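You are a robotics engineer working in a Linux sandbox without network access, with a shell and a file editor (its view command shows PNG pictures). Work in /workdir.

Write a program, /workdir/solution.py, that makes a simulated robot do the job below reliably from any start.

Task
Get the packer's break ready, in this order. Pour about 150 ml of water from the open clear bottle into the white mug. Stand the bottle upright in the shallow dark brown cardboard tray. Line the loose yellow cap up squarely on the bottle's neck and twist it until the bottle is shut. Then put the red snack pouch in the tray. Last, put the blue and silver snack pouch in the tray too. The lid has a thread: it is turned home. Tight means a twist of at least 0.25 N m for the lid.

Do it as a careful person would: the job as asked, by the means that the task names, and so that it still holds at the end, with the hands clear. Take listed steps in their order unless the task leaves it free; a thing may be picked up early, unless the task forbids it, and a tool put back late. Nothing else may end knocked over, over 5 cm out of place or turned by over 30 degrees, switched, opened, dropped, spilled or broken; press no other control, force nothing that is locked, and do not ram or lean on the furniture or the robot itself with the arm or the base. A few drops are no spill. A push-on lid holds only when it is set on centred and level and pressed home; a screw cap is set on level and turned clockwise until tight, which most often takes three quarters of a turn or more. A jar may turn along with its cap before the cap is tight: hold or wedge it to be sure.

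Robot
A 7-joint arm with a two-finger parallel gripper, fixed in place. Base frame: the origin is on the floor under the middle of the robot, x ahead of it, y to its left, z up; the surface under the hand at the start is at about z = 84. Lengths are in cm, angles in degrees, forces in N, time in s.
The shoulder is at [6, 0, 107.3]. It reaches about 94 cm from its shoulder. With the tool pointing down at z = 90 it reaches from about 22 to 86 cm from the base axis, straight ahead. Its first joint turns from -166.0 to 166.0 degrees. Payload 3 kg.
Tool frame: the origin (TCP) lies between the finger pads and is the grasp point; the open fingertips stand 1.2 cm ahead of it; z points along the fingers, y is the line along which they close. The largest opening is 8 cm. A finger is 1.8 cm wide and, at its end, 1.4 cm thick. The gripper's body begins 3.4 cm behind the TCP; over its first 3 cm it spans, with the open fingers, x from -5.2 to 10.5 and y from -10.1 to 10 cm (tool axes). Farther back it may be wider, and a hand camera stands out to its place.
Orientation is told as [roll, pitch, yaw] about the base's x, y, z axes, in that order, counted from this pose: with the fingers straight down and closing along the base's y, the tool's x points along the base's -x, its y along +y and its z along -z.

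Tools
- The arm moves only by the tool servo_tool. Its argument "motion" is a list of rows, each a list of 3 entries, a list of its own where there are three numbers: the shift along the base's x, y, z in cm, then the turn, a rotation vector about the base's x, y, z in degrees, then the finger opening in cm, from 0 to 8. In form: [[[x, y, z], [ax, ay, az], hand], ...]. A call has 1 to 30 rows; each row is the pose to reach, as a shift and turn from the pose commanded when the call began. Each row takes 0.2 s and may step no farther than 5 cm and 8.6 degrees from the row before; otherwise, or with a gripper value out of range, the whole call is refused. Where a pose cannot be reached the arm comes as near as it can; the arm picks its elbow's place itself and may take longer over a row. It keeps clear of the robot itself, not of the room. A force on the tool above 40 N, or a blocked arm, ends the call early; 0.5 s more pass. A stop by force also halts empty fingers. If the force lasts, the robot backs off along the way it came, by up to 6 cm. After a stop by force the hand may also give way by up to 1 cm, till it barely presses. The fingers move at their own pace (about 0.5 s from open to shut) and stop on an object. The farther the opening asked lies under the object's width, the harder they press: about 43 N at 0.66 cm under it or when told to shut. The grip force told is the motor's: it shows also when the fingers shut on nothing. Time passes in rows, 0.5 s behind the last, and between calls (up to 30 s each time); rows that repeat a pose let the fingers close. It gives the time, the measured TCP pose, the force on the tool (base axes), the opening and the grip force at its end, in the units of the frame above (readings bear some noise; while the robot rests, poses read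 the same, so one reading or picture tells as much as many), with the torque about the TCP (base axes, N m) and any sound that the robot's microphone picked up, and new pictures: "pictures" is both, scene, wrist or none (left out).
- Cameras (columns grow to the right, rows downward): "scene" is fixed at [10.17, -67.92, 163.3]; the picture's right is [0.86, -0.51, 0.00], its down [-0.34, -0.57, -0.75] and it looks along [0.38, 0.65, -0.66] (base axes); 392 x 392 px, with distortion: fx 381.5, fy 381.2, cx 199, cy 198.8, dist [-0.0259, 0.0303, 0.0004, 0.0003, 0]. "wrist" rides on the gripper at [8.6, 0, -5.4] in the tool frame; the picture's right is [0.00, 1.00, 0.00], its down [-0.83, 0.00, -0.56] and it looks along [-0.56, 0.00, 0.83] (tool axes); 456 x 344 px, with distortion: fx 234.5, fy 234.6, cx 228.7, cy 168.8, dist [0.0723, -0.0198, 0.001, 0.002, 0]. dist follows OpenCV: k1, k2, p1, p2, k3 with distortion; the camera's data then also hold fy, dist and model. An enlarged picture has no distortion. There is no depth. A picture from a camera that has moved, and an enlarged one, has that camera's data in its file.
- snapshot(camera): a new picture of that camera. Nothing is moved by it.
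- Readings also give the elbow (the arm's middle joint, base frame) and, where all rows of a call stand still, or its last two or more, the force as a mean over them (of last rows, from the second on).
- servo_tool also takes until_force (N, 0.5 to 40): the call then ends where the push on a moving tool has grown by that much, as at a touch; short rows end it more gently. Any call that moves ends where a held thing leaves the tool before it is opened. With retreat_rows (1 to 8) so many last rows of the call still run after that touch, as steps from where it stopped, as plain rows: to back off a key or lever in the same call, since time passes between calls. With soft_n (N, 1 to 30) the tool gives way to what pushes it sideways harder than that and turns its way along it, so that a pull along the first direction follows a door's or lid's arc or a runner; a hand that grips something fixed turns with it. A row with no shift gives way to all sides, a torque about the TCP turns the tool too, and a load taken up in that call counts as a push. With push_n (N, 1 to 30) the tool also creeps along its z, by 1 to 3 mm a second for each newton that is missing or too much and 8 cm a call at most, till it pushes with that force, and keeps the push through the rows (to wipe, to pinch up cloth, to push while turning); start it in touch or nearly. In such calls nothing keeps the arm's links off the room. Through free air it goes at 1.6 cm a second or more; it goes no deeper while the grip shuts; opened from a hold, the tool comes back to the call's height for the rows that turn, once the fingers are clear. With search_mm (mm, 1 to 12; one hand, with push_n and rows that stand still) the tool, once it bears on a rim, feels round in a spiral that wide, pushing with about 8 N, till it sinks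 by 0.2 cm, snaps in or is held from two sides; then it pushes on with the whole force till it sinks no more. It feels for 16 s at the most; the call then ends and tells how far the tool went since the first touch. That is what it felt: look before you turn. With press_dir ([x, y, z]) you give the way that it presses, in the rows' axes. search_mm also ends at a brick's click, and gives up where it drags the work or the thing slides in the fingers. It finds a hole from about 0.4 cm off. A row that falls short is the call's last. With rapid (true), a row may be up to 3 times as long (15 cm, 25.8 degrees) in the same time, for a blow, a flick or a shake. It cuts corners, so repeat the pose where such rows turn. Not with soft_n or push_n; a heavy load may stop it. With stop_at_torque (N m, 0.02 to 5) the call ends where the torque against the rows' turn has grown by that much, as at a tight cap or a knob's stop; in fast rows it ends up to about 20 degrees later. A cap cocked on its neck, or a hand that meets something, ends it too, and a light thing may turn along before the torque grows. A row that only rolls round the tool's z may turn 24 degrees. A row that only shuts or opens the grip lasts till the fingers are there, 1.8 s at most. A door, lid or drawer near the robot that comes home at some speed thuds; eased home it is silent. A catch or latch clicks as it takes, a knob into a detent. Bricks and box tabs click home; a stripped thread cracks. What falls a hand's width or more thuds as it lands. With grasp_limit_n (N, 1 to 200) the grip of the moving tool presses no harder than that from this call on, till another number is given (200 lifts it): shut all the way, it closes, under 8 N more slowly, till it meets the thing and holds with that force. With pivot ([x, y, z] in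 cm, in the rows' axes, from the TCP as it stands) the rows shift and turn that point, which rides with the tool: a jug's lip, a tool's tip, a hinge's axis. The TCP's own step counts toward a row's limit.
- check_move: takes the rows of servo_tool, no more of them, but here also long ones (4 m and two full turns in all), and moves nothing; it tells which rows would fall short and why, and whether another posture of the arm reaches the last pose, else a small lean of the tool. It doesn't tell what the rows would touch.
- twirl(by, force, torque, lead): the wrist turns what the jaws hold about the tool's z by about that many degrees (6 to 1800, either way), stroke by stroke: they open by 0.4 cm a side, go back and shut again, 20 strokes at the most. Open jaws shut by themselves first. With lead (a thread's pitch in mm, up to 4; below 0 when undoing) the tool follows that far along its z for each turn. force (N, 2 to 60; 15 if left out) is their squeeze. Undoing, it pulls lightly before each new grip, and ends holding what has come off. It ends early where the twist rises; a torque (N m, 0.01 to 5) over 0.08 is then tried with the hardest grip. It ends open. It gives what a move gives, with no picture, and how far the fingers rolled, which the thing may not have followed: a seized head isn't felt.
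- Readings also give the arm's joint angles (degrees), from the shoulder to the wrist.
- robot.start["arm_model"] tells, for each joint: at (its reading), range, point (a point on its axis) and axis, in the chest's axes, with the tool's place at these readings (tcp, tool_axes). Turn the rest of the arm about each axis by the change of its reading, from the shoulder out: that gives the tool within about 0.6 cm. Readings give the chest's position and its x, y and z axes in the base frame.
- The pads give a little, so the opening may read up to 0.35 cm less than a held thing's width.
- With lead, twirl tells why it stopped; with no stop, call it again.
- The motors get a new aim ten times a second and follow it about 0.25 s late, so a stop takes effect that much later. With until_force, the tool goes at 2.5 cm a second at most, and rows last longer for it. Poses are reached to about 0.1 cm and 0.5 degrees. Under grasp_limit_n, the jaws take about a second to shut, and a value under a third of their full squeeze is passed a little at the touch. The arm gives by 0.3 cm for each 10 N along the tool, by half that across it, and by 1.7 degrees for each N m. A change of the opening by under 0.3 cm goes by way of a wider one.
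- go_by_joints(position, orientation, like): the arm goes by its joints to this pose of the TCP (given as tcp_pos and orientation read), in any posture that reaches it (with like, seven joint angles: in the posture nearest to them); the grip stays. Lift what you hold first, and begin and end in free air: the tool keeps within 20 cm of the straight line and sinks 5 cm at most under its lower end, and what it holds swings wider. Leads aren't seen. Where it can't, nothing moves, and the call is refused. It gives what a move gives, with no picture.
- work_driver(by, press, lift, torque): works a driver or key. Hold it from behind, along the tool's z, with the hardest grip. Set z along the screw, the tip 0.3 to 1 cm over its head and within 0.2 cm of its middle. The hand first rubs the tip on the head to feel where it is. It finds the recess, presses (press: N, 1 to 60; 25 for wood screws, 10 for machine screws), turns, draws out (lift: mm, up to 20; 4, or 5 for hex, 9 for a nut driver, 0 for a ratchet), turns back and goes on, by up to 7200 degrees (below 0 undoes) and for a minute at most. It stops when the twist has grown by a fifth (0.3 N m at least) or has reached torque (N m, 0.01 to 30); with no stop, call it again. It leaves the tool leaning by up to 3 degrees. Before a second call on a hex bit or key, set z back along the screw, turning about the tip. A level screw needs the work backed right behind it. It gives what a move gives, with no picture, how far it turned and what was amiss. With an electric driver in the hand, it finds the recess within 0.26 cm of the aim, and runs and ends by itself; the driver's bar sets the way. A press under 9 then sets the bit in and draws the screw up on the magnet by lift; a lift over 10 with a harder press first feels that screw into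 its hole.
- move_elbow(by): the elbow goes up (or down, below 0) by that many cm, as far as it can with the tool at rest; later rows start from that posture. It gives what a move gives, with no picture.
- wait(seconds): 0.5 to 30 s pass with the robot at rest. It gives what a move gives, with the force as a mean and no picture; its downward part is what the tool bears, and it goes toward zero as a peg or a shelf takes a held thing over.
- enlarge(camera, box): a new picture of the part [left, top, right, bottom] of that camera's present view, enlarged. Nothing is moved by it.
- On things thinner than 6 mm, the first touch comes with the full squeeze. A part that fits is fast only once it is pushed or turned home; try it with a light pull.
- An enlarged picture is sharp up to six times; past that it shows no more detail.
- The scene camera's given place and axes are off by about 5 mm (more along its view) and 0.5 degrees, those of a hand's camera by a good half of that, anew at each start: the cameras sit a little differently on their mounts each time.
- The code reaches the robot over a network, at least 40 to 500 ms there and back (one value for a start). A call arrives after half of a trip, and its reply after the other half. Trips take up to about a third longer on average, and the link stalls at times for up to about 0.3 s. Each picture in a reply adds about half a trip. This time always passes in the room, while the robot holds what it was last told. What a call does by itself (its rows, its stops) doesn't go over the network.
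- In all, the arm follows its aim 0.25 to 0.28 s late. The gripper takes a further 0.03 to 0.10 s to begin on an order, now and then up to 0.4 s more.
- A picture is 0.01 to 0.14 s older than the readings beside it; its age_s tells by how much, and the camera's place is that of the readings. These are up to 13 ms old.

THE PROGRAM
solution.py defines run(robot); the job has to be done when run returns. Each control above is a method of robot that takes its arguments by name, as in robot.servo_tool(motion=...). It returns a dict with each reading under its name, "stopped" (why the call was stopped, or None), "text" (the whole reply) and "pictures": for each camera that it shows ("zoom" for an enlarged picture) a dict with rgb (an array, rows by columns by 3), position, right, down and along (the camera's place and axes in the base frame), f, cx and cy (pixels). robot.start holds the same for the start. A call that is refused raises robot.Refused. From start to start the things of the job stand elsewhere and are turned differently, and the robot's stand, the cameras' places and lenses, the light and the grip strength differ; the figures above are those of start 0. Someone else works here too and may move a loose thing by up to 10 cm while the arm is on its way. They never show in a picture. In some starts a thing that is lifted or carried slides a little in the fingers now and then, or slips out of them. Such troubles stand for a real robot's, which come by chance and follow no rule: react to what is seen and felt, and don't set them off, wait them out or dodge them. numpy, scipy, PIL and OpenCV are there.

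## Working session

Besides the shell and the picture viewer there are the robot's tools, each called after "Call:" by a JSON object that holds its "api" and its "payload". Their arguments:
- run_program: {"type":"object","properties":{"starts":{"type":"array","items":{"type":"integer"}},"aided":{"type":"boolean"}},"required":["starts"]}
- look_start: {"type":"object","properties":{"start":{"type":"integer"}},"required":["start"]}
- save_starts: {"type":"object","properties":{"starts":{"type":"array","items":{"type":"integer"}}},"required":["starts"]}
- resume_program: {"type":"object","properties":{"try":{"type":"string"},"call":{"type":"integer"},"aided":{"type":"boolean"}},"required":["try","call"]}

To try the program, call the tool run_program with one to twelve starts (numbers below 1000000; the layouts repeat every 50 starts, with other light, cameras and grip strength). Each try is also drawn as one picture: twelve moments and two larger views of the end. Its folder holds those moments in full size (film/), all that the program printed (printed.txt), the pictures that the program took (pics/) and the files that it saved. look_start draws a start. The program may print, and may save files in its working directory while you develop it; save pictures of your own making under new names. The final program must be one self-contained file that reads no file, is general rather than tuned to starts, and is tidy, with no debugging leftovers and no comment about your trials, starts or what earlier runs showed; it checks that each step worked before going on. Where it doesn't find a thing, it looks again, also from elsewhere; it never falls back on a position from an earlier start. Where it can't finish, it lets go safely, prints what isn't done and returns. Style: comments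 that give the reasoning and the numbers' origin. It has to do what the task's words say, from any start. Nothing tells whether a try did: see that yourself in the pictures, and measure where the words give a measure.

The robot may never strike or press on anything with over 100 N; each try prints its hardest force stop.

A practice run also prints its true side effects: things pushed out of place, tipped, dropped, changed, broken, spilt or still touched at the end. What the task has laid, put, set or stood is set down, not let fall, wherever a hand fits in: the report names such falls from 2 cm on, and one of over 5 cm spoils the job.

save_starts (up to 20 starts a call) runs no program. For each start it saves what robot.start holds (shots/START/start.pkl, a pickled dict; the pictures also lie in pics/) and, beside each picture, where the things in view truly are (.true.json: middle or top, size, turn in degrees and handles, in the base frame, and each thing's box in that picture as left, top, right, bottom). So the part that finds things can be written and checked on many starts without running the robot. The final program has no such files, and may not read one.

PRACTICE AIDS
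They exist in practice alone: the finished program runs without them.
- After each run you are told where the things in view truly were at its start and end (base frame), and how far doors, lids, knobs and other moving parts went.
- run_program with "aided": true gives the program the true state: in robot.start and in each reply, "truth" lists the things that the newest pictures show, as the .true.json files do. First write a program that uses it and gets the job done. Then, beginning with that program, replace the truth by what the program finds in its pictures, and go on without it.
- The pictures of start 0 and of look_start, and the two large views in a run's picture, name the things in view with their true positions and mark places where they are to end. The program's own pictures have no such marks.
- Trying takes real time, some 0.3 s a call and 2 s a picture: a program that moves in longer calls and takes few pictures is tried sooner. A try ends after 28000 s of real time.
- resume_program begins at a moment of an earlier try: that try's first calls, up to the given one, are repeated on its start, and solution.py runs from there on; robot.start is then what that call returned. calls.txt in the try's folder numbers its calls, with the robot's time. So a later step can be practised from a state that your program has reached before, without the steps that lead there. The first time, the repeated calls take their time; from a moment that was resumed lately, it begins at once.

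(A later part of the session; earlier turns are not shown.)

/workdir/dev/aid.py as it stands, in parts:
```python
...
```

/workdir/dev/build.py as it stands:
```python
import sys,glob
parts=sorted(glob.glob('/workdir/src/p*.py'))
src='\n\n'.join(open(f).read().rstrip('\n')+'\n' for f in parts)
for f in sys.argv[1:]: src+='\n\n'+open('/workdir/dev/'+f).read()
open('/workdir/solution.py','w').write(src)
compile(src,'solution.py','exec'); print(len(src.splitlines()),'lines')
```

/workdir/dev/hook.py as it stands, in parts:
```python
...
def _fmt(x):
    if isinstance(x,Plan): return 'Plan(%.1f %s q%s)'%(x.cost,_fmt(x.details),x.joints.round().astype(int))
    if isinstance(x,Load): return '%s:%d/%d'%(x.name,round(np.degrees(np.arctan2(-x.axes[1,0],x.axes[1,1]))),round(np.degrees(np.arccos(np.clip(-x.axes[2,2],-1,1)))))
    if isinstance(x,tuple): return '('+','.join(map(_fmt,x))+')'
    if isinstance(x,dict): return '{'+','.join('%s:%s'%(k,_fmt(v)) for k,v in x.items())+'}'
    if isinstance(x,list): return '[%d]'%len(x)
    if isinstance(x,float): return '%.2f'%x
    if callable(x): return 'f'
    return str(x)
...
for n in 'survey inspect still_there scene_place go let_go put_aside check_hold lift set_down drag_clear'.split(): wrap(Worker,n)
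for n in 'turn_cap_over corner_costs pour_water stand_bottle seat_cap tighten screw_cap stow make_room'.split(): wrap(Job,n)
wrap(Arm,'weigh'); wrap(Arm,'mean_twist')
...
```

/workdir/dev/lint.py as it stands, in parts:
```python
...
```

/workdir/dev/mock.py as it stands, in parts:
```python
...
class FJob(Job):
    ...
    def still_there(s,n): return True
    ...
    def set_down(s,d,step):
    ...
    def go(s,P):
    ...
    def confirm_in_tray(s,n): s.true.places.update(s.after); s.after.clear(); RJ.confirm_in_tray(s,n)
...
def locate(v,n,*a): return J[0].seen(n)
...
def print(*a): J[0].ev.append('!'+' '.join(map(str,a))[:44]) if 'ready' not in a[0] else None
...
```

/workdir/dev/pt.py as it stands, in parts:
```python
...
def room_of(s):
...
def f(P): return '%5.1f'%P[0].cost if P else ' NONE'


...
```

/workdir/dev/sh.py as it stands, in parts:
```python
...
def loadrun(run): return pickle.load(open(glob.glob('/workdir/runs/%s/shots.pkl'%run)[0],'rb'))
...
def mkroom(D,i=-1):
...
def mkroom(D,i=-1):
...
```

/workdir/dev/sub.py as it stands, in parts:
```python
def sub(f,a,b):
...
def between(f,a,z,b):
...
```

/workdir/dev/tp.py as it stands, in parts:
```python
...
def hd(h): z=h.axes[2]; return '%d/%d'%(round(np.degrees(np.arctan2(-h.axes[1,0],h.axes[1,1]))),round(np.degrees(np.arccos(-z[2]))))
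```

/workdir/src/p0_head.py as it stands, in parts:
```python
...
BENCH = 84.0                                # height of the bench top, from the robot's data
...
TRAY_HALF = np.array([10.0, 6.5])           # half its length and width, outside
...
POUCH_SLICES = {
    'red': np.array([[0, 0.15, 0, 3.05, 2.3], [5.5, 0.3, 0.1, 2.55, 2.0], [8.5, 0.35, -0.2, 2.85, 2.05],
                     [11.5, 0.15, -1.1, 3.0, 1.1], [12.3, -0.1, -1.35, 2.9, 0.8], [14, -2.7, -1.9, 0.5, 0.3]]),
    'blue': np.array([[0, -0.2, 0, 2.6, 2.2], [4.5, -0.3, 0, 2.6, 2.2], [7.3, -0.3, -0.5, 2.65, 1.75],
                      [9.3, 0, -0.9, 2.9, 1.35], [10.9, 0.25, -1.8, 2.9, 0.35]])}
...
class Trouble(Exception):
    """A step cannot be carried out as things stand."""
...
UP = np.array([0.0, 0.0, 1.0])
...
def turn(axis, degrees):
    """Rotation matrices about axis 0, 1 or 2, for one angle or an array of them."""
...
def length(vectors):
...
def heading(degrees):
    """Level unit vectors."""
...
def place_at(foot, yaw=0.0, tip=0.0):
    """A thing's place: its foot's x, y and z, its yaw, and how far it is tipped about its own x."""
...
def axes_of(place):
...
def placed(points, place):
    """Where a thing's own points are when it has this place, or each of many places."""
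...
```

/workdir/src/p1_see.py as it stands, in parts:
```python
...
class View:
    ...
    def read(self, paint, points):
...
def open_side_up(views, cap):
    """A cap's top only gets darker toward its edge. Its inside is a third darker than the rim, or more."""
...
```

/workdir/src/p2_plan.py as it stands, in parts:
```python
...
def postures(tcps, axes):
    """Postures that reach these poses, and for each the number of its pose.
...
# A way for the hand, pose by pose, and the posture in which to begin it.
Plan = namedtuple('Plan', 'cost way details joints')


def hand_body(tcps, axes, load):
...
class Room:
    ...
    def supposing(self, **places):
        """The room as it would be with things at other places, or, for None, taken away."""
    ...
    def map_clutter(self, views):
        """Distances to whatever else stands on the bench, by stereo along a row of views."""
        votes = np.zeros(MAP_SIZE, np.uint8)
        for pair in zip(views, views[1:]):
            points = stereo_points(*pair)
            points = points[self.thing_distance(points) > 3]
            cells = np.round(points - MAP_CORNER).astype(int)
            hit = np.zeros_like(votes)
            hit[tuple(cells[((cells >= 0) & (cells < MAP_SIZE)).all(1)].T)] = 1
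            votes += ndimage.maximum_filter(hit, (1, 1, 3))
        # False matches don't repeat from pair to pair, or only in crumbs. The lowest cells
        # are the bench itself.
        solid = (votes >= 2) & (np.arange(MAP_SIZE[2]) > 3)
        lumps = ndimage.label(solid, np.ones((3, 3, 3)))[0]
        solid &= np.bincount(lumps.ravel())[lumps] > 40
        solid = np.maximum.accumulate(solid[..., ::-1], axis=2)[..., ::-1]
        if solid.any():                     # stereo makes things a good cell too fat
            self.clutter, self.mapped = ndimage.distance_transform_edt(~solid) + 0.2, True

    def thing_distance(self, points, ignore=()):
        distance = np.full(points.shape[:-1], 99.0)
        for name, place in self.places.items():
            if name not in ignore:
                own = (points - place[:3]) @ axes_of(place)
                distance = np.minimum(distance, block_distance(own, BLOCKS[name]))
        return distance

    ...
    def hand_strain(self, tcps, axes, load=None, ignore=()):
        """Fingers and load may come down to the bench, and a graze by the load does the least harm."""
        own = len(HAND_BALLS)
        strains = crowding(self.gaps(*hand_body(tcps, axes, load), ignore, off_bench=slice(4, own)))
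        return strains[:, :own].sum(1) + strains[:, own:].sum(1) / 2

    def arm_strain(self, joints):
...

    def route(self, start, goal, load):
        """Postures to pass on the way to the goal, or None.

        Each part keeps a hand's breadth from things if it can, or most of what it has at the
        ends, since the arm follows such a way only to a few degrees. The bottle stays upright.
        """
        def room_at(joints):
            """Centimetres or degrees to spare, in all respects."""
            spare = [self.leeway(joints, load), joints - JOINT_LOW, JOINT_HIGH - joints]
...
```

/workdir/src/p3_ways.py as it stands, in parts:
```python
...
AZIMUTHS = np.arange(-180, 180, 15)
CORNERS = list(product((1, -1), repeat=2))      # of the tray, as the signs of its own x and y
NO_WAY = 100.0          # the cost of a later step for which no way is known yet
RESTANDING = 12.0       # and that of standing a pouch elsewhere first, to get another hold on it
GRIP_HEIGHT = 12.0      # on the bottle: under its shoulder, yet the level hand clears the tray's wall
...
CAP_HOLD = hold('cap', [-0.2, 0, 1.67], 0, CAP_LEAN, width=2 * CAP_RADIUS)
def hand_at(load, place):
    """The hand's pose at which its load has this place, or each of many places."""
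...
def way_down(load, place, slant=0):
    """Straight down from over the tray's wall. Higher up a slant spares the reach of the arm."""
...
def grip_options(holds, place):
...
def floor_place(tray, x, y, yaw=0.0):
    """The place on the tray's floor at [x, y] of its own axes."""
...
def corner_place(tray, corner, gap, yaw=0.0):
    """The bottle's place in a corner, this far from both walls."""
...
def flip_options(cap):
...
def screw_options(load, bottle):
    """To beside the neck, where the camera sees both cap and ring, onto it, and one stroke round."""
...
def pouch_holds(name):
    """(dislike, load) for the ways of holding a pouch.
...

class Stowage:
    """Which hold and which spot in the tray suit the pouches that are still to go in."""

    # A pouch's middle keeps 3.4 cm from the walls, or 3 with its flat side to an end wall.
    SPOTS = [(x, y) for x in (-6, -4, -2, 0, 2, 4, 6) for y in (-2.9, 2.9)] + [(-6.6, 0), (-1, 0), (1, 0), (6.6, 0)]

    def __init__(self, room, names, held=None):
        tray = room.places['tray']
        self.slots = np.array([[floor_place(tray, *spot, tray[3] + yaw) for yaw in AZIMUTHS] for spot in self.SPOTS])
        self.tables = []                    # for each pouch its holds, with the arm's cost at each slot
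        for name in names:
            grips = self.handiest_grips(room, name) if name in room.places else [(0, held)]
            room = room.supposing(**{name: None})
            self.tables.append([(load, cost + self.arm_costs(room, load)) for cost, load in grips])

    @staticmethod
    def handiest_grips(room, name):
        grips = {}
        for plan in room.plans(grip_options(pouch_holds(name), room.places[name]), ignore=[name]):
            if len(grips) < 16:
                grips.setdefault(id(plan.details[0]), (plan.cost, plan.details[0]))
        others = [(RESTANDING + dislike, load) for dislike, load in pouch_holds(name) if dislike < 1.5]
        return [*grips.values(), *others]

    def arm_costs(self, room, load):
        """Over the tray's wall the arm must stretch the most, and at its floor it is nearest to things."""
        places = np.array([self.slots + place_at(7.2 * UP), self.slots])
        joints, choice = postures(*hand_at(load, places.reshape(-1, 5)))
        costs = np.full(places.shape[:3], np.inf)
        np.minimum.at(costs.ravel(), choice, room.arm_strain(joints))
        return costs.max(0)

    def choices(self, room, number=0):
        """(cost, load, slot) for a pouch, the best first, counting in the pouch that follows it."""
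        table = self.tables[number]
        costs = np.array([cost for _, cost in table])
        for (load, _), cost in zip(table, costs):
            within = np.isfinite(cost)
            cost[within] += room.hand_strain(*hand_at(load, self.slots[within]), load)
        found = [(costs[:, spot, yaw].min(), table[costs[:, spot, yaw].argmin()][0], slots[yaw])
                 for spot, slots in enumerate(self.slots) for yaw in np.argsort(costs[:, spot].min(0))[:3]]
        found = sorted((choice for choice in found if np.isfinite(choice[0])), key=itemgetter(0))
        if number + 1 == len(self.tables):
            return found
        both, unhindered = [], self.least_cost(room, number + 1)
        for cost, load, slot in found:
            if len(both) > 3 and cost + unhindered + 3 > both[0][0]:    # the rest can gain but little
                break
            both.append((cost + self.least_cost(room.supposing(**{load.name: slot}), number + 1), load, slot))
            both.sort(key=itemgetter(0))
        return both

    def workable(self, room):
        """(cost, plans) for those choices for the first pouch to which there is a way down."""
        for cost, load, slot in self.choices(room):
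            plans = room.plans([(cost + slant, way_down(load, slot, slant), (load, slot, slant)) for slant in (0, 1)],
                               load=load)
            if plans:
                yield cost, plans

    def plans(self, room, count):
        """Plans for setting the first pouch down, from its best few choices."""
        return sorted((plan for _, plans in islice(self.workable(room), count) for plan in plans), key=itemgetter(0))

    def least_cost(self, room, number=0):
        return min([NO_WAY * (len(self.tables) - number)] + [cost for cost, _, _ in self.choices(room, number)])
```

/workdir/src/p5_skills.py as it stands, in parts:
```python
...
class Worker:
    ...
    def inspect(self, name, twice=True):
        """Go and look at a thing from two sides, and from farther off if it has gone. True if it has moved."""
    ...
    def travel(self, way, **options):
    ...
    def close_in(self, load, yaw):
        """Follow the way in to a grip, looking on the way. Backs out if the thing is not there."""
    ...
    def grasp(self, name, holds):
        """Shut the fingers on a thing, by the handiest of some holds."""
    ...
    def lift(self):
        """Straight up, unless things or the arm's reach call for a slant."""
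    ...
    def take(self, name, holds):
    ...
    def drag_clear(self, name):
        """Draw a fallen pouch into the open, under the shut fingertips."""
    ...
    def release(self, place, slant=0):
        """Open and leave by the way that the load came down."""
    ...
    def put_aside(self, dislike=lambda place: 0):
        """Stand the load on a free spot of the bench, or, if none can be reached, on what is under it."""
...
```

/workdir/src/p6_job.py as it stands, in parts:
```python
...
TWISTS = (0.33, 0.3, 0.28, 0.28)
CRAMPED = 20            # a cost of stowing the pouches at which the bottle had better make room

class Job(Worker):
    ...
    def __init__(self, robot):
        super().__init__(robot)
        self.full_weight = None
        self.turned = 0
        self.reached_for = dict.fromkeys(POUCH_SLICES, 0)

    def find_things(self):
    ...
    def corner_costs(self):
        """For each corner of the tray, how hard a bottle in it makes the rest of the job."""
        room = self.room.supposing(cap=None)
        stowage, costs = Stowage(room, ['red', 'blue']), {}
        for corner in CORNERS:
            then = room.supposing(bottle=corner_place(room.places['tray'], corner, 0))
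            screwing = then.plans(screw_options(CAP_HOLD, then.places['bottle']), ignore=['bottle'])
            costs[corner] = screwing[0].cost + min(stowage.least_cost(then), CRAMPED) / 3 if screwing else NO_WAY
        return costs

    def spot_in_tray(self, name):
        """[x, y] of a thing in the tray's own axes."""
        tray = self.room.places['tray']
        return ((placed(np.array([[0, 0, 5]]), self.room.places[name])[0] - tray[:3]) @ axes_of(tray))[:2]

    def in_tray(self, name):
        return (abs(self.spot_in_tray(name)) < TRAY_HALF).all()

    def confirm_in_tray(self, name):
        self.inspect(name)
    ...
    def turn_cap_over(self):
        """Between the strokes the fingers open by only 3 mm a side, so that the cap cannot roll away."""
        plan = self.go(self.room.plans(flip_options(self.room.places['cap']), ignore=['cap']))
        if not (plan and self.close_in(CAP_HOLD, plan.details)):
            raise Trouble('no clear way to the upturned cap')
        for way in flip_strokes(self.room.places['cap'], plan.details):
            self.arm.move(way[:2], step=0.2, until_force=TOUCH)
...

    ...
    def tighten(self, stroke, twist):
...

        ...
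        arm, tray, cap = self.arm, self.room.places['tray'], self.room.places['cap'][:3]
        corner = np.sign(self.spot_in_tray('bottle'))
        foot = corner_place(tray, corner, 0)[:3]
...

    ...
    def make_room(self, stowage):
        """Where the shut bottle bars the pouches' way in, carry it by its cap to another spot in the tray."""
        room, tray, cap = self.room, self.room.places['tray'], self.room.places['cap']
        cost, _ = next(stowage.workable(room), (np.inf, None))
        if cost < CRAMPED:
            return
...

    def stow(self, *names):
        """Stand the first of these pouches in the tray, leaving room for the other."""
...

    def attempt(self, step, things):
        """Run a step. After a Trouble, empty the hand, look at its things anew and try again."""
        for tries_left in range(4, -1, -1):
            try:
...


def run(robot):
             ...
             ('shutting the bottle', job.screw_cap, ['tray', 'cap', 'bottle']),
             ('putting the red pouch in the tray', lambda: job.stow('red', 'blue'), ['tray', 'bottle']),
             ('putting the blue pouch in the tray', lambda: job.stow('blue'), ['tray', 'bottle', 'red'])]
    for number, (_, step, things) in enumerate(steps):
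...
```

```bash
cd /workdir/dev; cat mock.py; cat sub.py; sed -n 77,150p ../runs/036_start135/log.txt | grep -v "go(\[" | cut -c1-170
```

```text
# offline stand-in: runs the Job logic on kinematics only and reports the tightest gaps. python3 mock.py seed layouts..
import sys,time,glob,traceback,os
os.environ['OMP_NUM_THREADS']=os.environ['OPENBLAS_NUM_THREADS']='1'
src=open('/workdir/dev/pt.py').read().replace("'p3_ways.py')","'p3_ways.py','p4_arm.py','p5_skills.py','p6_job.py')").split("if __name__")[0]; exec(src)
class FR:
    class Refused(Exception): pass
class FArm(Arm):
    def __init__(s,robot):
        s.opening=s.width=8.; s.squeeze=30; s.stopped=None; s.force=np.zeros(3); s.w=4.1; s.setq(np.array([75,10,0,80,0,45,-135.]))
    def setq(s,q): s.joints=q; _,_,s.tcp,f=arm_frames(q); s.axes=f[6]
    def where(s): return '>'.join([f.name for f in traceback.extract_stack() if f.filename=='<string>' and f.name not in('run','attempt','<lambda>','travel','shift','grip')][-2:])
    def audit(s,Q):
        j=J[0]; _,_,t,f=arm_frames(Q); T=j.true; load=j.tload if j.load else None
        c,rad=hand_body(t,f[6],load); c2,r2=arm_body(Q); n=len(HAND_BALLS); C=np.hstack([c,c2]); R=np.r_[rad,r2]
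        G={k:block_distance((C-p[:3])@axes_of(p),BLOCKS[k])-R for k,p in T.places.items()}
        for k in G:
            top=T.places['bottle' if k=='cap' and 'bottle' in G and T.places['cap'][2]>100 else k]
            near=block_distance((t-top[:3])@axes_of(top),BLOCKS['bottle' if k=='cap' and T.places['cap'][2]>100 else k])<(3.5 if load and load.name=='cap' else 1.5)
            G[k][near]=9
        if load and load.name=='bottle' and t[-1,2]<98: G['tray'][:,n:len(rad)]+=.6
        G['clutter']=ndimage.map_coordinates(T.clutter,np.moveaxis(C-MAP_CORNER,-1,0),order=1,mode='nearest')-R
        G['robot']=block_distance(C,ROBOT_BLOCKS)-R+.5; G['bench']=C[...,2]-84-R+.5; G['bench'][:,:4]=9; G['bench'][:,n:len(rad)]=9
        G['joint']=np.minimum(Q-JOINT_LOW,JOINT_HIGH-Q)/8
        for k,g in G.items():
            if g.min()<(.7 if k in('clutter','mug') else .1):
                key=s.where()+':'+k
                if g.min()<j.tight.get(key,(9,))[0]: j.tight[key]=(g.min(),g.min(0).argmin())
    def move(s,way,step=4,swing=7,rest=0,**o):
        j=J[0]; Q=[s.joints]; s.stopped=None
        for t,a in way:
            t0,a0=s.tcp,s.axes; r=turn_between(a0,a); n=int(max(length(t-t0)/(.2 if 'until_force' in o else 1.5),length(r)/6))+1
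            for k in np.arange(1,n+1)/n:
                q,m=nudged(s.joints[None],(t0+k*(t-t0))[None],(turn_by(k*r)@a0)[None])
                if m[0]>.3: j.tight[s.where()+':MISS'+(str(s.joints.round()) if m[0]>8 else '')]=(m[0],0); continue
                s.setq(q[0]); Q.append(q[0])
                if 'until_force' in o and (j.load and j.load_foot()[2]<84.4 or s.tcp[2]<85.55): s.stopped='touch'; break
        s.audit(np.array(Q)); return not s.stopped
    def grip(s,opening,**o):
        j=J[0]; s.width=opening or (j.load.width if j.load else 3.1)
        if not opening and j.load and j.load.name in j.true.places:
            del j.true.places[j.load.name]; j.load=j.tload=j.load._replace(foot=j.load.foot+rng.normal(0,.1,3))
        if opening:
            j.true.places.update(j.after); j.after.clear()
            for k,p in j.room.places.items():
                if k not in j.true.places: j.true.places[k]=p+place_at(rng.normal(0,.15,3)*[1,1,0],rng.normal(0,4))*(k!='cap')
        return True
    def take_posture(s,q,h=2):
        s.audit(np.linspace(s.joints,q,int(abs(q-s.joints).max()/2)+2)); s.setq(q); J[0].hops+=1; return True
    def weigh(s,t): s.w-=.3*(t<25); return s.w
    def mean_twist(s): return 0
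Arm=FArm; J=[]
class FJob(Job):
    def __init__(s,r): super().__init__(r); J[:]=[s]; s.true=TRUE; s.room.clutter=TRUE.clutter; s.tight={}; s.ev=[]; s.hops=0
    def seen(s,n): return s.true.places[n]+place_at(rng.normal(0,.15 if n in('red','blue','tray') else .06,3)*[1,1,0],rng.normal(0,4 if n in POUCH_SLICES else .5))
    def survey(s,names):
        for n in names: s.note_place(n,s.seen(n),[])
    def look(s): return None
    def still_there(s,n): return True
    def scene_place(s,n): return None
    def check_hold(s,x): pass
    def press(s,f): pass
    def set_down(s,d,step):
        if s.load.name!='cap' or d>5: return Worker.set_down(s,d,step)
        s.arm.shift((105.65-.6*(d<3)-s.load_foot()[2])*UP); return s.load_foot()[2]
    def turn_cap(s,*a,**k): RJ.turn_cap(s,*a,**k); return 'swing' in k
    def go(s,P):
        p=Worker.go(s,P); w=sys._getframe(1).f_code.co_name
        if w!='inspect' or not p or p.cost>6: s.ev.append(w[:4]+(' %.0f'%p.cost if p else ' NONE%d'%len(P)))
        if w=='make_room' and p:
            for k in('cap','bottle'): s.after[k]=s.true.places.pop(k)+place_at(p.details)
        return p
    after={}
    def confirm_in_tray(s,n): s.true.places.update(s.after); s.after.clear(); RJ.confirm_in_tray(s,n)
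RJ=Job; Job=FJob
def locate(v,n,*a): return J[0].seen(n)
_p=print
def print(*a): J[0].ev.append('!'+' '.join(map(str,a))[:44]) if 'ready' not in a[0] else None
if __name__=='__main__':
  seed=int(sys.argv[1])
  for n in map(int,sys.argv[2:]):
    rng=np.random.default_rng(seed*100+n); TRUE=room_of(n); t0=time.time(); mv=''
    if seed>=10:
        for _ in range(200):
            k=rng.choice(list(TRUE.places)); p=TRUE.places[k]+place_at(rng.uniform(4,10)*heading(rng.uniform(0,360)),rng.uniform(-20,20)); P=placed(circle(1,5)*([10.5,7,1] if k=='tray' else [4,4,1]),p)
            if TRUE.gaps(P[None],0,[k]).min()>4 and length(p[:2]-[6,0])<90 and length(p[:2]-[6,0])>30: TRUE.places[k]=p; mv=k; break
        for k in POUCH_SLICES: TRUE.places[k][3]=rng.uniform(0,360)
    try: run(FR)
    except Exception: traceback.print_exc()
    j=J[0]; _p('%2d'%n,mv,' '.join(j.ev).replace('take ','t').replace('go_o ','').replace('scre ','').replace('stow ','s')[:230],'h%d %.0fs'%(j.hops,time.time()-t0),*['[%s %.1f#%d]'%(k,*v) for k,v in j.tight.items()],flush=True)
def sub(f,a,b):
    import glob
    f=glob.glob('/workdir/src/%s*'%f)[0] if '/' not in f else f
    s=open(f).read(); assert s.count(a)==1,(f,s.count(a),a); open(f,'w').write(s.replace(a,b))
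def between(f,a,z,b):
    import glob
    f=glob.glob('/workdir/src/%s*'%f)[0] if '/' not in f else f
    s=open(f).read(); assert s.count(a)==1,(f,s.count(a),a); i=s.index(a); j=s.index(z,i+1); open(f,'w').write(s[:i]+b+s[j:])
  484 screw_cap() -> None  cpu4
<red 0.62 #47>  492  inspect(red) -> False [38.95 73.64 84.    8.19  0.  ] ERR 0.05 0.14 0 cpu4
<0.59 #48>  529   still_there(cap) -> True [ 61.1   68.79 104.65   0.     0.  ] ERR 0.10 0.09 0 
<cap 0.66 #50>  552   inspect(bottle) -> False [57.97 55.75 84.4   0.    0.  ] ERR 0.17 -0.05 0 
<tra 0.74 #52>  558   inspect(tray) -> False [59.48 61.86 84.   52.22  0.  ] ERR -0.02 -0.04 0 
  558  make_room(<<run_path>.Stowage object at 0x7f6e68e579d0>) -> None  cpu19
~   POSTURE 568.30 [ 48.   4.  19.  87.  47. 116.  68.] [ 55.   4.  12.  87.  48. 116.  68.] None
<0.53 #53><0.56 #53>  574  still_there(red) -> True [39.19 73.55 84.    2.8   0.  ] ERR 0.29 0.05 -6 
<0.35 #54><0.51 #54>  578  still_there(red) -> True [39.23 73.57 84.    2.8   0.  ] ERR 0.33 0.07 -6 
   SOUND 595.80 heard thud
   STOP 595.80 [ 39.58  72.86 105.57] stopped in row 9: the held thing left the tool; the commanded pose is now the measured one
PRINT Trouble: the red is not in the fingers
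  600 let_go() -> None  
<tra 0.82 #56>  612 inspect(tray) -> False [59.63 61.84 84.   52.71  0.  ] ERR 0.03 -0.06 0 
<cap 0.67 #58>  618 inspect(bottle) -> False [58.05 55.8  84.4   0.    0.  ] ERR 0.15 0.00 0 
<red 0.74 #62>  634   inspect(red) -> False [43.12 73.23 86.3  77.76 90.  ] ERR -6.98 1.23 -178 tilt94 cpu4
  634  inspect(red) -> True [43.12 73.23 86.3  77.76 90.  ] ERR -6.98 1.23 -178 tilt94 cpu9
<red 0.78 #64>  667   inspect(red) -> True [ 37.99  76.33  86.3  258.37 -90.  ] ERR -6.51 1.23 -1 tilt92 cpu4
  667  drag_clear(red) -> None  cpu5
<0.59 #65>  702   still_there(cap) -> True [ 58.06  55.68 104.65   0.     0.  ] ERR 0.16 -0.12 0 
<cap 0.66 #67>  720   inspect(bottle) -> False [58.02 55.65 84.4   0.    0.  ] ERR 0.22 0.05 0 
<tra 0.81 #69>  726   inspect(tray) -> False [59.64 61.81 84.   52.28  0.  ] ERR 0.04 -0.09 0 
  726  make_room(<<run_path>.Stowage object at 0x7f6e68291220>) -> None  cpu17
<0.86 #70><0.74 #70>  735  still_there(red) -> True [ 37.59  76.79  86.3  256.52 -90.  ] ERR -6.91 1.69 -3 tilt92 
<0.81 #71><0.74 #71>  739  still_there(red) -> True [ 37.29  76.8   86.3  257.12 -90.  ] ERR -7.21 1.70 -2 tilt92 
PRINT Trouble: the hand met something short of the red
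  748 let_go() -> None  
<tra 0.82 #73>  754 inspect(tray) -> False [59.6  61.84 84.   52.42  0.  ] ERR 0.00 -0.06 0 
<cap 0.71 #75>  761 inspect(bottle) -> False [57.98 55.62 84.4   0.    0.  ] ERR 0.18 0.02 0 
<red 0.79 #77>  767  inspect(red) -> False [ 37.9   76.42  86.3  258.09 -90.  ] ERR -6.60 1.32 -1 tilt92 cpu5
<red 0.70 #79>  806   inspect(red) -> True [25.81 67.89 86.3  81.44 90.  ] ERR -6.59 0.69 -178 tilt93 cpu5
  806  drag_clear(red) -> None  cpu6
  806  make_room(<<run_path>.Stowage object at 0x7f6e68291350>) -> None  cpu17
<0.65 #80><0.62 #80>  843  still_there(red) -> True [25.81 67.89 86.3  81.44 90.  ] ERR -6.59 0.69 -178 tilt93 
<0.56 #81><0.56 #81>  847  still_there(red) -> True [25.47 67.86 86.3  79.47 90.  ] ERR -6.93 0.66 179 tilt93 
  856  lift() -> None w4.47 sq40 foot[25.59 67.71 98.5 ] red[32.5, 67.0, 98.6] y-99 t94 
  869   set_down(14.03) -> 84.34 w4.43 sq38 foot[25.48 67.94 84.34] red[25.1, 68.3, 91.2] y-25 t5 
  873  put_aside(f) -> None  
<red 0.48 #83>  879  inspect(red) -> False [ 25.53  68.29  84.   -48.78   0.  ] ERR 0.13 -0.21 -6 cpu5
<red 0.50 #85>  890  inspect(red) -> False [ 25.5   68.52  84.   321.29   0.  ] ERR 0.10 0.02 3 cpu5
PRINT Trouble: no clear way to the red
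  898 let_go() -> None  
<tra 0.82 #87>  904 inspect(tray) -> False [59.6  61.86 84.   52.    0.  ] ERR 0.00 -0.04 -1 
<cap 0.68 #89>  910 inspect(bottle) -> False [57.97 55.58 84.4   0.    0.  ] ERR 0.17 -0.02 0 
<red 0.50 #91>  916  inspect(red) -> False [ 25.56  68.3   84.   -47.04   0.  ] ERR 0.16 -0.20 -5 cpu5
```

```bash
cd /workdir/dev; grep -n "go(\[" ../runs/036_start135/log.txt | sed -n '/red:/p' | cut -c1-150; cp -r ../src ../dev/src_0345; cat > x.py <<'E'
from sub import *
sub('p2',"""            points = points[self.thing_distance(points) > 3]
""","""            points = points[self.thing_distance(points) > 3]
            if 'tray' in self.places:       # its dark, plain floor gives false matches
                points = points[~self.over_tray(points)]
""")
sub('p2',"""    def thing_distance(self, points, ignore=()):""","""    def from_tray(self, points):
        \"\"\"[x, y] of points in the tray's own axes.\"\"\"
        return ((points - self.places['tray'][:3]) @ axes_of(self.places['tray']))[..., :2]

    def over_tray(self, points):
        return (abs(self.from_tray(points)) < TRAY_HALF).all(-1)

    def thing_distance(self, points, ignore=()):""")
between('p6',"    def spot_in_tray(self, name):","    def confirm_in_tray","""    def in_tray(self, name):
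        return self.room.over_tray(placed(5 * UP[None], self.room.places[name])[0])

""")
sub('p6',"np.sign(self.spot_in_tray('bottle'))","np.sign(self.room.from_tray(cap))")
sub('p2','''"""Fingers and load may come down to the bench, and a graze by the load does the least harm."""''','''"""The load may come down to the bench, and a graze by it does the least harm."""''')
sub('p2',"off_bench=slice(4, own)","off_bench=slice(own)")
between('p3',"class Stowage:","@@@" ,"") if 0 else None
s=open('/workdir/src/p3_ways.py').read(); i=s.index('class Stowage:')
s=s[:i]+'''class Stowage:
    """Which hold and which spot in the tray suit the pouches that are still to go in."""

    # A pouch's middle keeps 3.2 cm from the walls, or 3 with its flat side to an end wall. The spots
    # between the others are not counted on in advance, which leaves some in reserve for the last pouch.
    SPOTS = [*product(range(-6, 7, 2), (-2.9, 2.9)), (-6.6, 0), (-1, 0), (1, 0), (6.6, 0)]
    RESERVE = [*product((-6.6, -5, -3, -1, 1, 3, 5, 6.6), (-3.2, 3.2)), *product((-6.6, -4, 0, 4, 6.6), (-1.5, 1.5))]

    def __init__(self, room, names, held=None):
        tray, spots = room.places['tray'], self.SPOTS + self.RESERVE * (len(names) == 1)
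        self.slots = np.array([[floor_place(tray, *spot, tray[3] + yaw) for yaw in AZIMUTHS] for spot in spots])
        self.names = names
        self.tables = []                    # for each pouch its holds, with the arm's cost at each slot
        for name in names:
            grips = self.handiest_grips(room, name) if name in room.places else [(0, held)]
            room = room.supposing(**{name: None})
            self.tables.append([(load, cost + self.arm_costs(room, load)) for cost, load in grips])

    @staticmethod
    def handiest_grips(room, name):
        grips = {}
        for plan in room.plans(grip_options(pouch_holds(name), room.places[name]), ignore=[name]):
            if len(grips) < 16:
                grips.setdefault(id(plan.details[0]), (plan.cost, plan.details[0]))
        others = [(RESTANDING + dislike, load) for dislike, load in pouch_holds(name) if dislike < 1.5]
        return [*grips.values(), *others]

    def arm_costs(self, room, load):
        """Over the tray's wall the arm must stretch the most, and at its floor it is nearest to things."""
        places = np.array([self.slots + place_at(7.2 * UP), self.slots])
        joints, choice = postures(*hand_at(load, places.reshape(-1, 5)))
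        costs = np.full(places.shape[:3], np.inf)
        np.minimum.at(costs.ravel(), choice, room.arm_strain(joints))
        return costs.max(0)

    def choices(self, room, number=0):
        """(cost, load, slot) for a pouch, the best first, counting in the pouch that follows it."""
        table = self.tables[number]
        costs = np.array([cost for _, cost in table])
        for (load, _), cost in zip(table, costs):
            within = np.isfinite(cost)
            cost[within] += room.hand_strain(*hand_at(load, self.slots[within]), load, [load.name])
        found = [(costs[:, spot, yaw].min(), table[costs[:, spot, yaw].argmin()][0], slots[yaw])
                 for spot, slots in enumerate(self.slots) for yaw in np.argsort(costs[:, spot].min(0))[:3]]
        found = sorted((choice for choice in found if np.isfinite(choice[0])), key=itemgetter(0))
        if number + 1 == len(self.tables):
            return found
        both, unhindered = [], self.least_cost(room.supposing(**{self.names[number]: None}), number + 1)
        for cost, load, slot in found:
            if len(both) > 3 and cost + unhindered + 3 > both[0][0]:    # the rest can gain but little
                break
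            # A pouch hangs a little aslant between the fingers, and rocks over by up to 1.3 cm when let go.
            rooms = [room.supposing(**{load.name: slot + place_at(aside * heading(slot[3]))}) for aside in (-1.3, 1.3)]
            both.append((cost + np.mean([self.least_cost(then, number + 1) for then in rooms]), load, slot))
            both.sort(key=itemgetter(0))
        return both

    def workable(self, room):
        """(cost, plans) for those choices for the first pouch to which there is a way down."""
        for cost, load, slot in self.choices(room):
            plans = room.plans([(cost + slant, way_down(load, slot, slant), (load, slot, slant)) for slant in (0, 1)],
                               load=load, ignore=[load.name])
            if plans:
                yield cost, plans

    def plans(self, room, count):
        """Plans for setting the first pouch down, from its best few choices."""
        return sorted((plan for _, plans in islice(self.workable(room), count) for plan in plans), key=itemgetter(0))

    def cost(self, room):
        return next(self.workable(room), [NO_WAY * len(self.names)])[0]

    def least_cost(self, room, number=0):
        """A quicker guess at the cost, from the ends of the ways alone."""
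        return min([NO_WAY * (len(self.names) - number)] + [cost for cost, _, _ in self.choices(room, number)])


'''
open('/workdir/src/p3_ways.py','w').write(s)
sub('p6',"        cost, _ = next(stowage.workable(room), (np.inf, None))\n","        cost = stowage.cost(room)\n")
between('p6',"    def stow(self, *names):","    def attempt",'''    def put_in_tray(self, stowage):
        """Stand the first of its pouches in the tray, leaving room for the other."""
        name, plans = stowage.names[0], stowage.plans(self.room, 8)
        holds = [(plan.cost, plan.details[0]) for plan in plans if plan.cost < plans[0].cost + 3]
        if not holds:
            raise Trouble('no spot in the tray can be reached')
        if not self.grips(name, holds):
            self.take(name, pouch_holds(name))
            self.put_aside(lambda place: min([NO_WAY] + [plan.cost for plan in
                                                         self.room.plans(grip_options(holds[:1], place))]))
            self.inspect(name)
        self.grasp(name, holds)
        plans = Stowage(self.room, stowage.names, self.load).plans(self.room, 20)
        self.lift()
        plan = self.go(plans)
        if not plan:
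            raise Trouble('no clear way to a free spot in the tray')
        if not self.still_there('cap'):     # the pouch hides most of the tray
            raise Trouble('the tray or the bottle has been moved')
        self.travel(plan.way[1:3], step=2.5)
        if self.set_down(10, step=0.4) > BENCH + 3.5:
            raise Trouble('the pouch did not come down on the floor of the tray')
        self.release(*plan.details[1:])
        self.confirm_in_tray(name)

    def stow(self, name):
        self.inspect(name)
        if self.in_tray(name):
            return
        self.tries[name] += 1
        if self.room.places[name][4] and (self.tries[name] > 2 or not self.grips(name, pouch_holds(name))):
            self.drag_clear(name)
        stowage = Stowage(self.room, POUCHES[POUCHES.index(name):])
        self.make_room(stowage)
        if name == 'blue' and stowage.cost(self.room) > 2 * CRAMPED:    # the red one has settled in its way
            anew = Stowage(self.room, POUCHES)
            if anew.cost(self.room) + CRAMPED < stowage.cost(self.room):
                self.put_in_tray(anew)
        self.put_in_tray(stowage)

    def stow_red(self):
        self.stow('red')

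    def stow_blue(self):
        if self.tries['blue']:              # the last try may have cost the red one its place
            self.stow('red')
        self.stow('blue')

''')
sub('p6',"        self.reached_for = dict.fromkeys(POUCH_SLICES, 0)\n","        self.tries = dict.fromkeys(POUCHES, 0)\n")
sub('p6',"CRAMPED = 20 ","POUCHES = ['red', 'blue']                   # in the task's order\nCRAMPED = 20 ")
sub('p6',"Stowage(room, ['red', 'blue']), {}","Stowage(room, POUCHES), {}")
sub('p6',"lambda: job.stow('red', 'blue'), ['tray', 'bottle']","job.stow_red, ['tray', 'bottle']")
sub('p6',"lambda: job.stow('blue'), ['tray', 'bottle', 'red']","job.stow_blue, ['tray', 'bottle']")
sub('p6',"range(4, -1, -1)","range(7, -1, -1)")
sub('/workdir/dev/mock.py',"j.true.places[k]=p+place_at(rng.normal(0,.15,3)*[1,1,0],rng.normal(0,4))*(k!='cap')","j.true.places[k]=p+place_at(rng.normal(0,.15,3)*[1,1,0]+(k in POUCH_SLICES)*turn(2,p[3])@[rng.choice([-1.4,-1,1,1.4]),rng.uniform(-.6,.1),0]*(1 if p[2]>84.2 else .3),rng.normal(0,4))*(k!='cap')")
sub('/workdir/dev/mock.py',"def locate(v,n,*a)","def open_side_up(*a): return False\ndef locate(v,n,*a)")
E
python3 x.py; cat > t41.py <<'E'
from tp import *
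import time
def loc(p): return tuple(float(x) for x in ((p[:3]-P['tray'][:3])@turn(2,P['tray'][3]))[:2].round(1)), int((p[3]-P['tray'][3]+180)%360-180)
D=loadrun('036_start338'); r=mkroom(D,63); P=r.places
t=time.time(); S=Stowage(r,['blue']); print(time.time()-t,S.cost(r),[(round(c),hd(l),loc(s)) for c,l,s in S.choices(r)[:3]])
t=time.time(); S=Stowage(r,POUCHES); print(time.time()-t,S.cost(r),[(round(c),hd(l),loc(s)) for c,l,s in S.choices(r)[:3]],time.time()-t)
r=mkroom(D,45); S=Stowage(r,POUCHES)
for sp in product((-1, -0.5, 0, 0.5, 1), (-1, 1)):
    t=time.time(); r2=r.supposing(bottle=corner_place(P['tray'],sp,.4),cap=None); print(sp,[(round(c),hd(l),loc(s)) for c,l,s in S.choices(r2)[:2]],round(time.time()-t))
r=mkroom(D,15); print('flip',[round(p.cost) for p in r.plans(flip_options(r.places['cap']),ignore=['cap'])[:3]],[round(p.cost) for p in r.plans(grip_options([(0,CAP_HOLD)],r.places['cap']),ignore=['cap'])[:3]])
E
python3 t41.py
```

```text
88:~  572  go([44]) -> Plan(115.9 (red:-80/54,0) q[41 23 18 94 56 41 91])  
114:~  734  go([2]) -> Plan(8.1 (red:-70/82,0) q[  57   47    1   57   16   61 -118])  
131:~  842  go([37]) -> Plan(0.9 (red:90/70,0) q[  37   49   41   59  -11   85 -102])  
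153:~  951  go([10]) -> Plan(59.0 (red:-80/30,0) q[  70    5    7  112  -21   36 -141])  
157:~~  981  go([8]) -> Plan(46.0 (red:-80/30,[ 63.67  67.07  84.4  -68.     0.  ],1) q[  82   52  -55   59   37   56 -174])  
20.809747219085693 18.40748933418273 [(18, '-90/40', ((-6.6, 3.2), -150)), (23, '-90/30', ((-6.6, 3.2), -135)), (26, '-90/20', ((-6.6, 3.2), -165))]
14.742470264434814 19.513984053137325 [(15, '100/40', ((-6.0, 2.9), 15)), (20, '90/54', ((-2.0, 2.9), 45)), (21, '90/40', ((-6.0, -2.9), 45))] 34.57767295837402
(-1, -1) [(41, '-90/20', ((4.1, -2.8), 120)), (53, '80/20', ((2.1, 3.0), 105))] 3
(-1, 1) [(57, '90/20', ((4.1, -2.8), 90)), (66, '-100/20', ((4.1, -2.8), 105))] 5
(-0.5, -1) [(110, '-100/70', ((-5.9, 2.9), -134)), (111, '-100/70', ((-5.9, 2.9), -119))] 3
(-0.5, 1) [(26, '80/30', ((2.1, -2.8), -179)), (114, '-100/70', ((-5.9, -2.9), -44))] 2
(0, -1) [(34, '-70/40', ((-1.9, 3.0), 15)), (62, '-100/70', ((-3.9, 2.9), -134))] 7
(0, 1) [(22, '-100/70', ((-5.9, 2.9), -119)), (36, '90/30', ((-5.9, -2.9), 165))] 5
(0.5, -1) [(14, '-100/70', ((-1.9, 3.0), -134)), (15, '100/30', ((-5.9, 2.9), 15))] 6
(0.5, 1) [(13, '90/30', ((-3.9, -2.9), 165)), (58, '90/30', ((-5.9, -2.9), 75))] 3
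(1, -1) [(11, '90/30', ((-5.9, -2.9), 30)), (20, '90/30', ((-5.9, -2.9), 45))] 2
(1, 1) [(11, '90/20', ((-3.9, -2.9), 165)), (20, '90/30', ((-5.9, -2.9), 45))] 3
flip [] [3, 3, 3]
```

```bash
cd /workdir/dev; cat > t41.py <<'E'
from tp import *
import time
def loc(p): return tuple(float(x) for x in ((p[:3]-P['tray'][:3])@turn(2,P['tray'][3]))[:2].round(1)), int((p[3]-P['tray'][3]+180)%360-180)
D=loadrun('036_start135'); D['H']*=0; r=mkroom(D,47); P=r.places; S=Stowage(r,POUCHES)
for sp in product((-1, 0, 1), (-1, 1)):
    t=time.time(); r2=r.supposing(bottle=corner_place(P['tray'],sp,.4),cap=None); print(sp,[(round(c),hd(l),loc(s)) for c,l,s in S.choices(r2)[:2]],round(time.time()-t))
E
cat > t43.py <<'E'
exec(open('pt.py').read().split("if __name__")[0])
for s in range(0,40):
    r=room_of(s); c=r.places['cap']; r=r.supposing(bottle=None); print(s,'r%.0f'%length(c[:2]-[6,0]),f(r.plans(flip_options(c),ignore=['cap'])),end=' |')
E
python3 t41.py & python3 t43.py > t43.out; wait; cat t43.out
```

```text
(-1, -1) [(30, '-90/70', ((6.0, 2.9), -150)), (38, '-80/54', ((4.0, 2.9), -165))] 6
(-1, 1) [(59, '-100/70', ((6.0, -2.9), -30)), (97, '-90/54', ((2.0, -2.9), -30))] 5
(0, -1) [(36, '-90/70', ((-2.0, 2.9), -165)), (39, '-80/54', ((-2.0, 2.9), -150))] 9
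(0, 1) [(31, '-90/54', ((-2.0, -2.9), -15)), (31, '-80/54', ((-2.0, -2.9), -30))] 8
(1, -1) [(12, '-90/70', ((0.0, 2.9), -165)), (13, '-90/70', ((-2.0, 2.9), -165))] 4
(1, 1) [(14, '-90/70', ((-6.0, 2.9), -180)), (14, '-90/70', ((-4.0, 2.9), -165))] 7
0 r42   5.2 |1 r47  NONE |2 r47   5.0 |3 r41   5.3 |4 r53   4.9 |5 r47   5.0 |6 r54   4.9 |7 r47  15.3 |8 r63   4.9 |9 r50   4.9 |10 r47   5.0 |11 r42   9.6 |12 r47   5.0 |13 r40   6.8 |14 r49   4.9 |15 r47   5.0 |16 r37  NONE |17 r45   7.1 |18 r51   4.9 |19 r51   4.9 |20 r51   4.9 |21 r47   5.0 |22 r39   5.6 |23 r47   5.0 |24 r50   4.9 |25 r49   4.9 |26 r47   5.0 |27 r44  17.0 |28 r45  10.3 |29 r45   6.9 |30 r45   7.1 |31 r49   6.7 |32 r32  18.9 |33 r50   4.9 |34 r39   5.3 |35 r51   5.0 |36 r38   6.0 |37 r45  13.4 |38 r47   5.0 |39 r49   4.9 |
```

```bash
cd /workdir; ls runs | awk -F_start '$1>="019"{print $2%50}' | sort -n | uniq -c | awk '{printf "%s(%s) ",$2,$1}'; cd dev; cat > x.py <<'E'
from sub import *
sub('p6',"""        if not (plan and self.close_in(CAP_HOLD, plan.details)):
            raise Trouble('no clear way to the upturned cap')
""","""        if not plan:                        # it lies too near to things
            self.take('cap', [(0, CAP_HOLD)])
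            return self.put_aside(lambda place: self.room.least_cost(flip_options(place)))
        if not self.close_in(CAP_HOLD, plan.details):
            raise Trouble('the cap is not where it was')
""")
sub('p6',"""            self.put_aside(lambda place: min([NO_WAY] + [plan.cost for plan in
                                                         self.room.plans(grip_options(holds[:1], place))]))
""","""            self.put_aside(lambda place: self.room.least_cost(grip_options(holds[:1], place)))
""")
sub('p2',"""    def route(self, start, goal, load):""","""    def least_cost(self, options, **hand):
        return min([NO_WAY] + [plan.cost for plan in self.plans(options, **hand)])

    def route(self, start, goal, load):""")
sub('p3',"NO_WAY = 100.0          # the cost of a later step for which no way is known yet\nRESTANDING = 12.0       # and that of standing","RESTANDING = 12.0       # the cost of standing")
sub('p2',"Plan = namedtuple('Plan', 'cost way details joints')\n","Plan = namedtuple('Plan', 'cost way details joints')\nNO_WAY = 100.0          # the cost of a later step for which no plan is known yet\n")
sub('p6',"""            screwing = then.plans(screw_options(CAP_HOLD, then.places['bottle']), ignore=['bottle'])
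            costs[corner] = screwing[0].cost + min(stowage.least_cost(then), CRAMPED) / 3 if screwing else NO_WAY
""","""            costs[corner] = (then.least_cost(screw_options(CAP_HOLD, then.places['bottle']), ignore=['bottle'])
                             + min(stowage.least_cost(then), CRAMPED) / 3)
""")
sub('/workdir/dev/hook.py',"screw_cap stow make_room","screw_cap stow put_in_tray make_room")
sub('/workdir/dev/hook.py',"    if callable(x): return 'f'","    if isinstance(x,Stowage): return '+'.join(x.names)\n    if callable(x): return 'f'")
E
python3 x.py; cd ..; python3 dev/build.py; python3 dev/lint.py; cd dev; (python3 mock.py 1 38 > m1.txt 2>&1 &  python3 mock.py 1 20 > m2.txt 2>&1; wait); cat m1.txt m2.txt
```

```text
0(1) 1(1) 2(3) 3(1) 4(9) 5(3) 6(1) 7(1) 8(1) 9(3) 10(2) 11(1) 12(1) 13(1) 14(1) 15(3) 16(1) 17(7) 19(1) 20(1) 21(1) 25(1) 27(6) 30(1) 31(1) 32(4) 35(3) 36(1) 38(1) 1800 lines
ATTR? self RESERVE 1014
38  gras 0 1 12 gras 3 2 make 14 gras 15 put_ 12 gras 10 put_ 9 h38 129s
20  gras 0 1 12 gras 3 3 make 17 gras 18 put_ 15 gras 17 put_ 9 h44 125s
```

```bash
cd /workdir; python3 dev/build.py aid.py hook.py; cd dev; nohup sh -c 'python3 mock.py 1 1 7 9 15 19 27 32 35 36; python3 mock.py 11 1 7 9 15 19 20 27 32 35 36 38 0 2 3 4 5 6 10 11 12' > m1.txt 2>&1 &
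cd /workdir/dev; nohup sh -c 'python3 mock.py 12 1 7 9 15 19 20 27 32 35 36 38 13 14 16 17 18 21 22 23 24 25 26 28 29 30 31 33 34 37 39' > m2.txt 2>&1 &
```

```text
1901 lines
```

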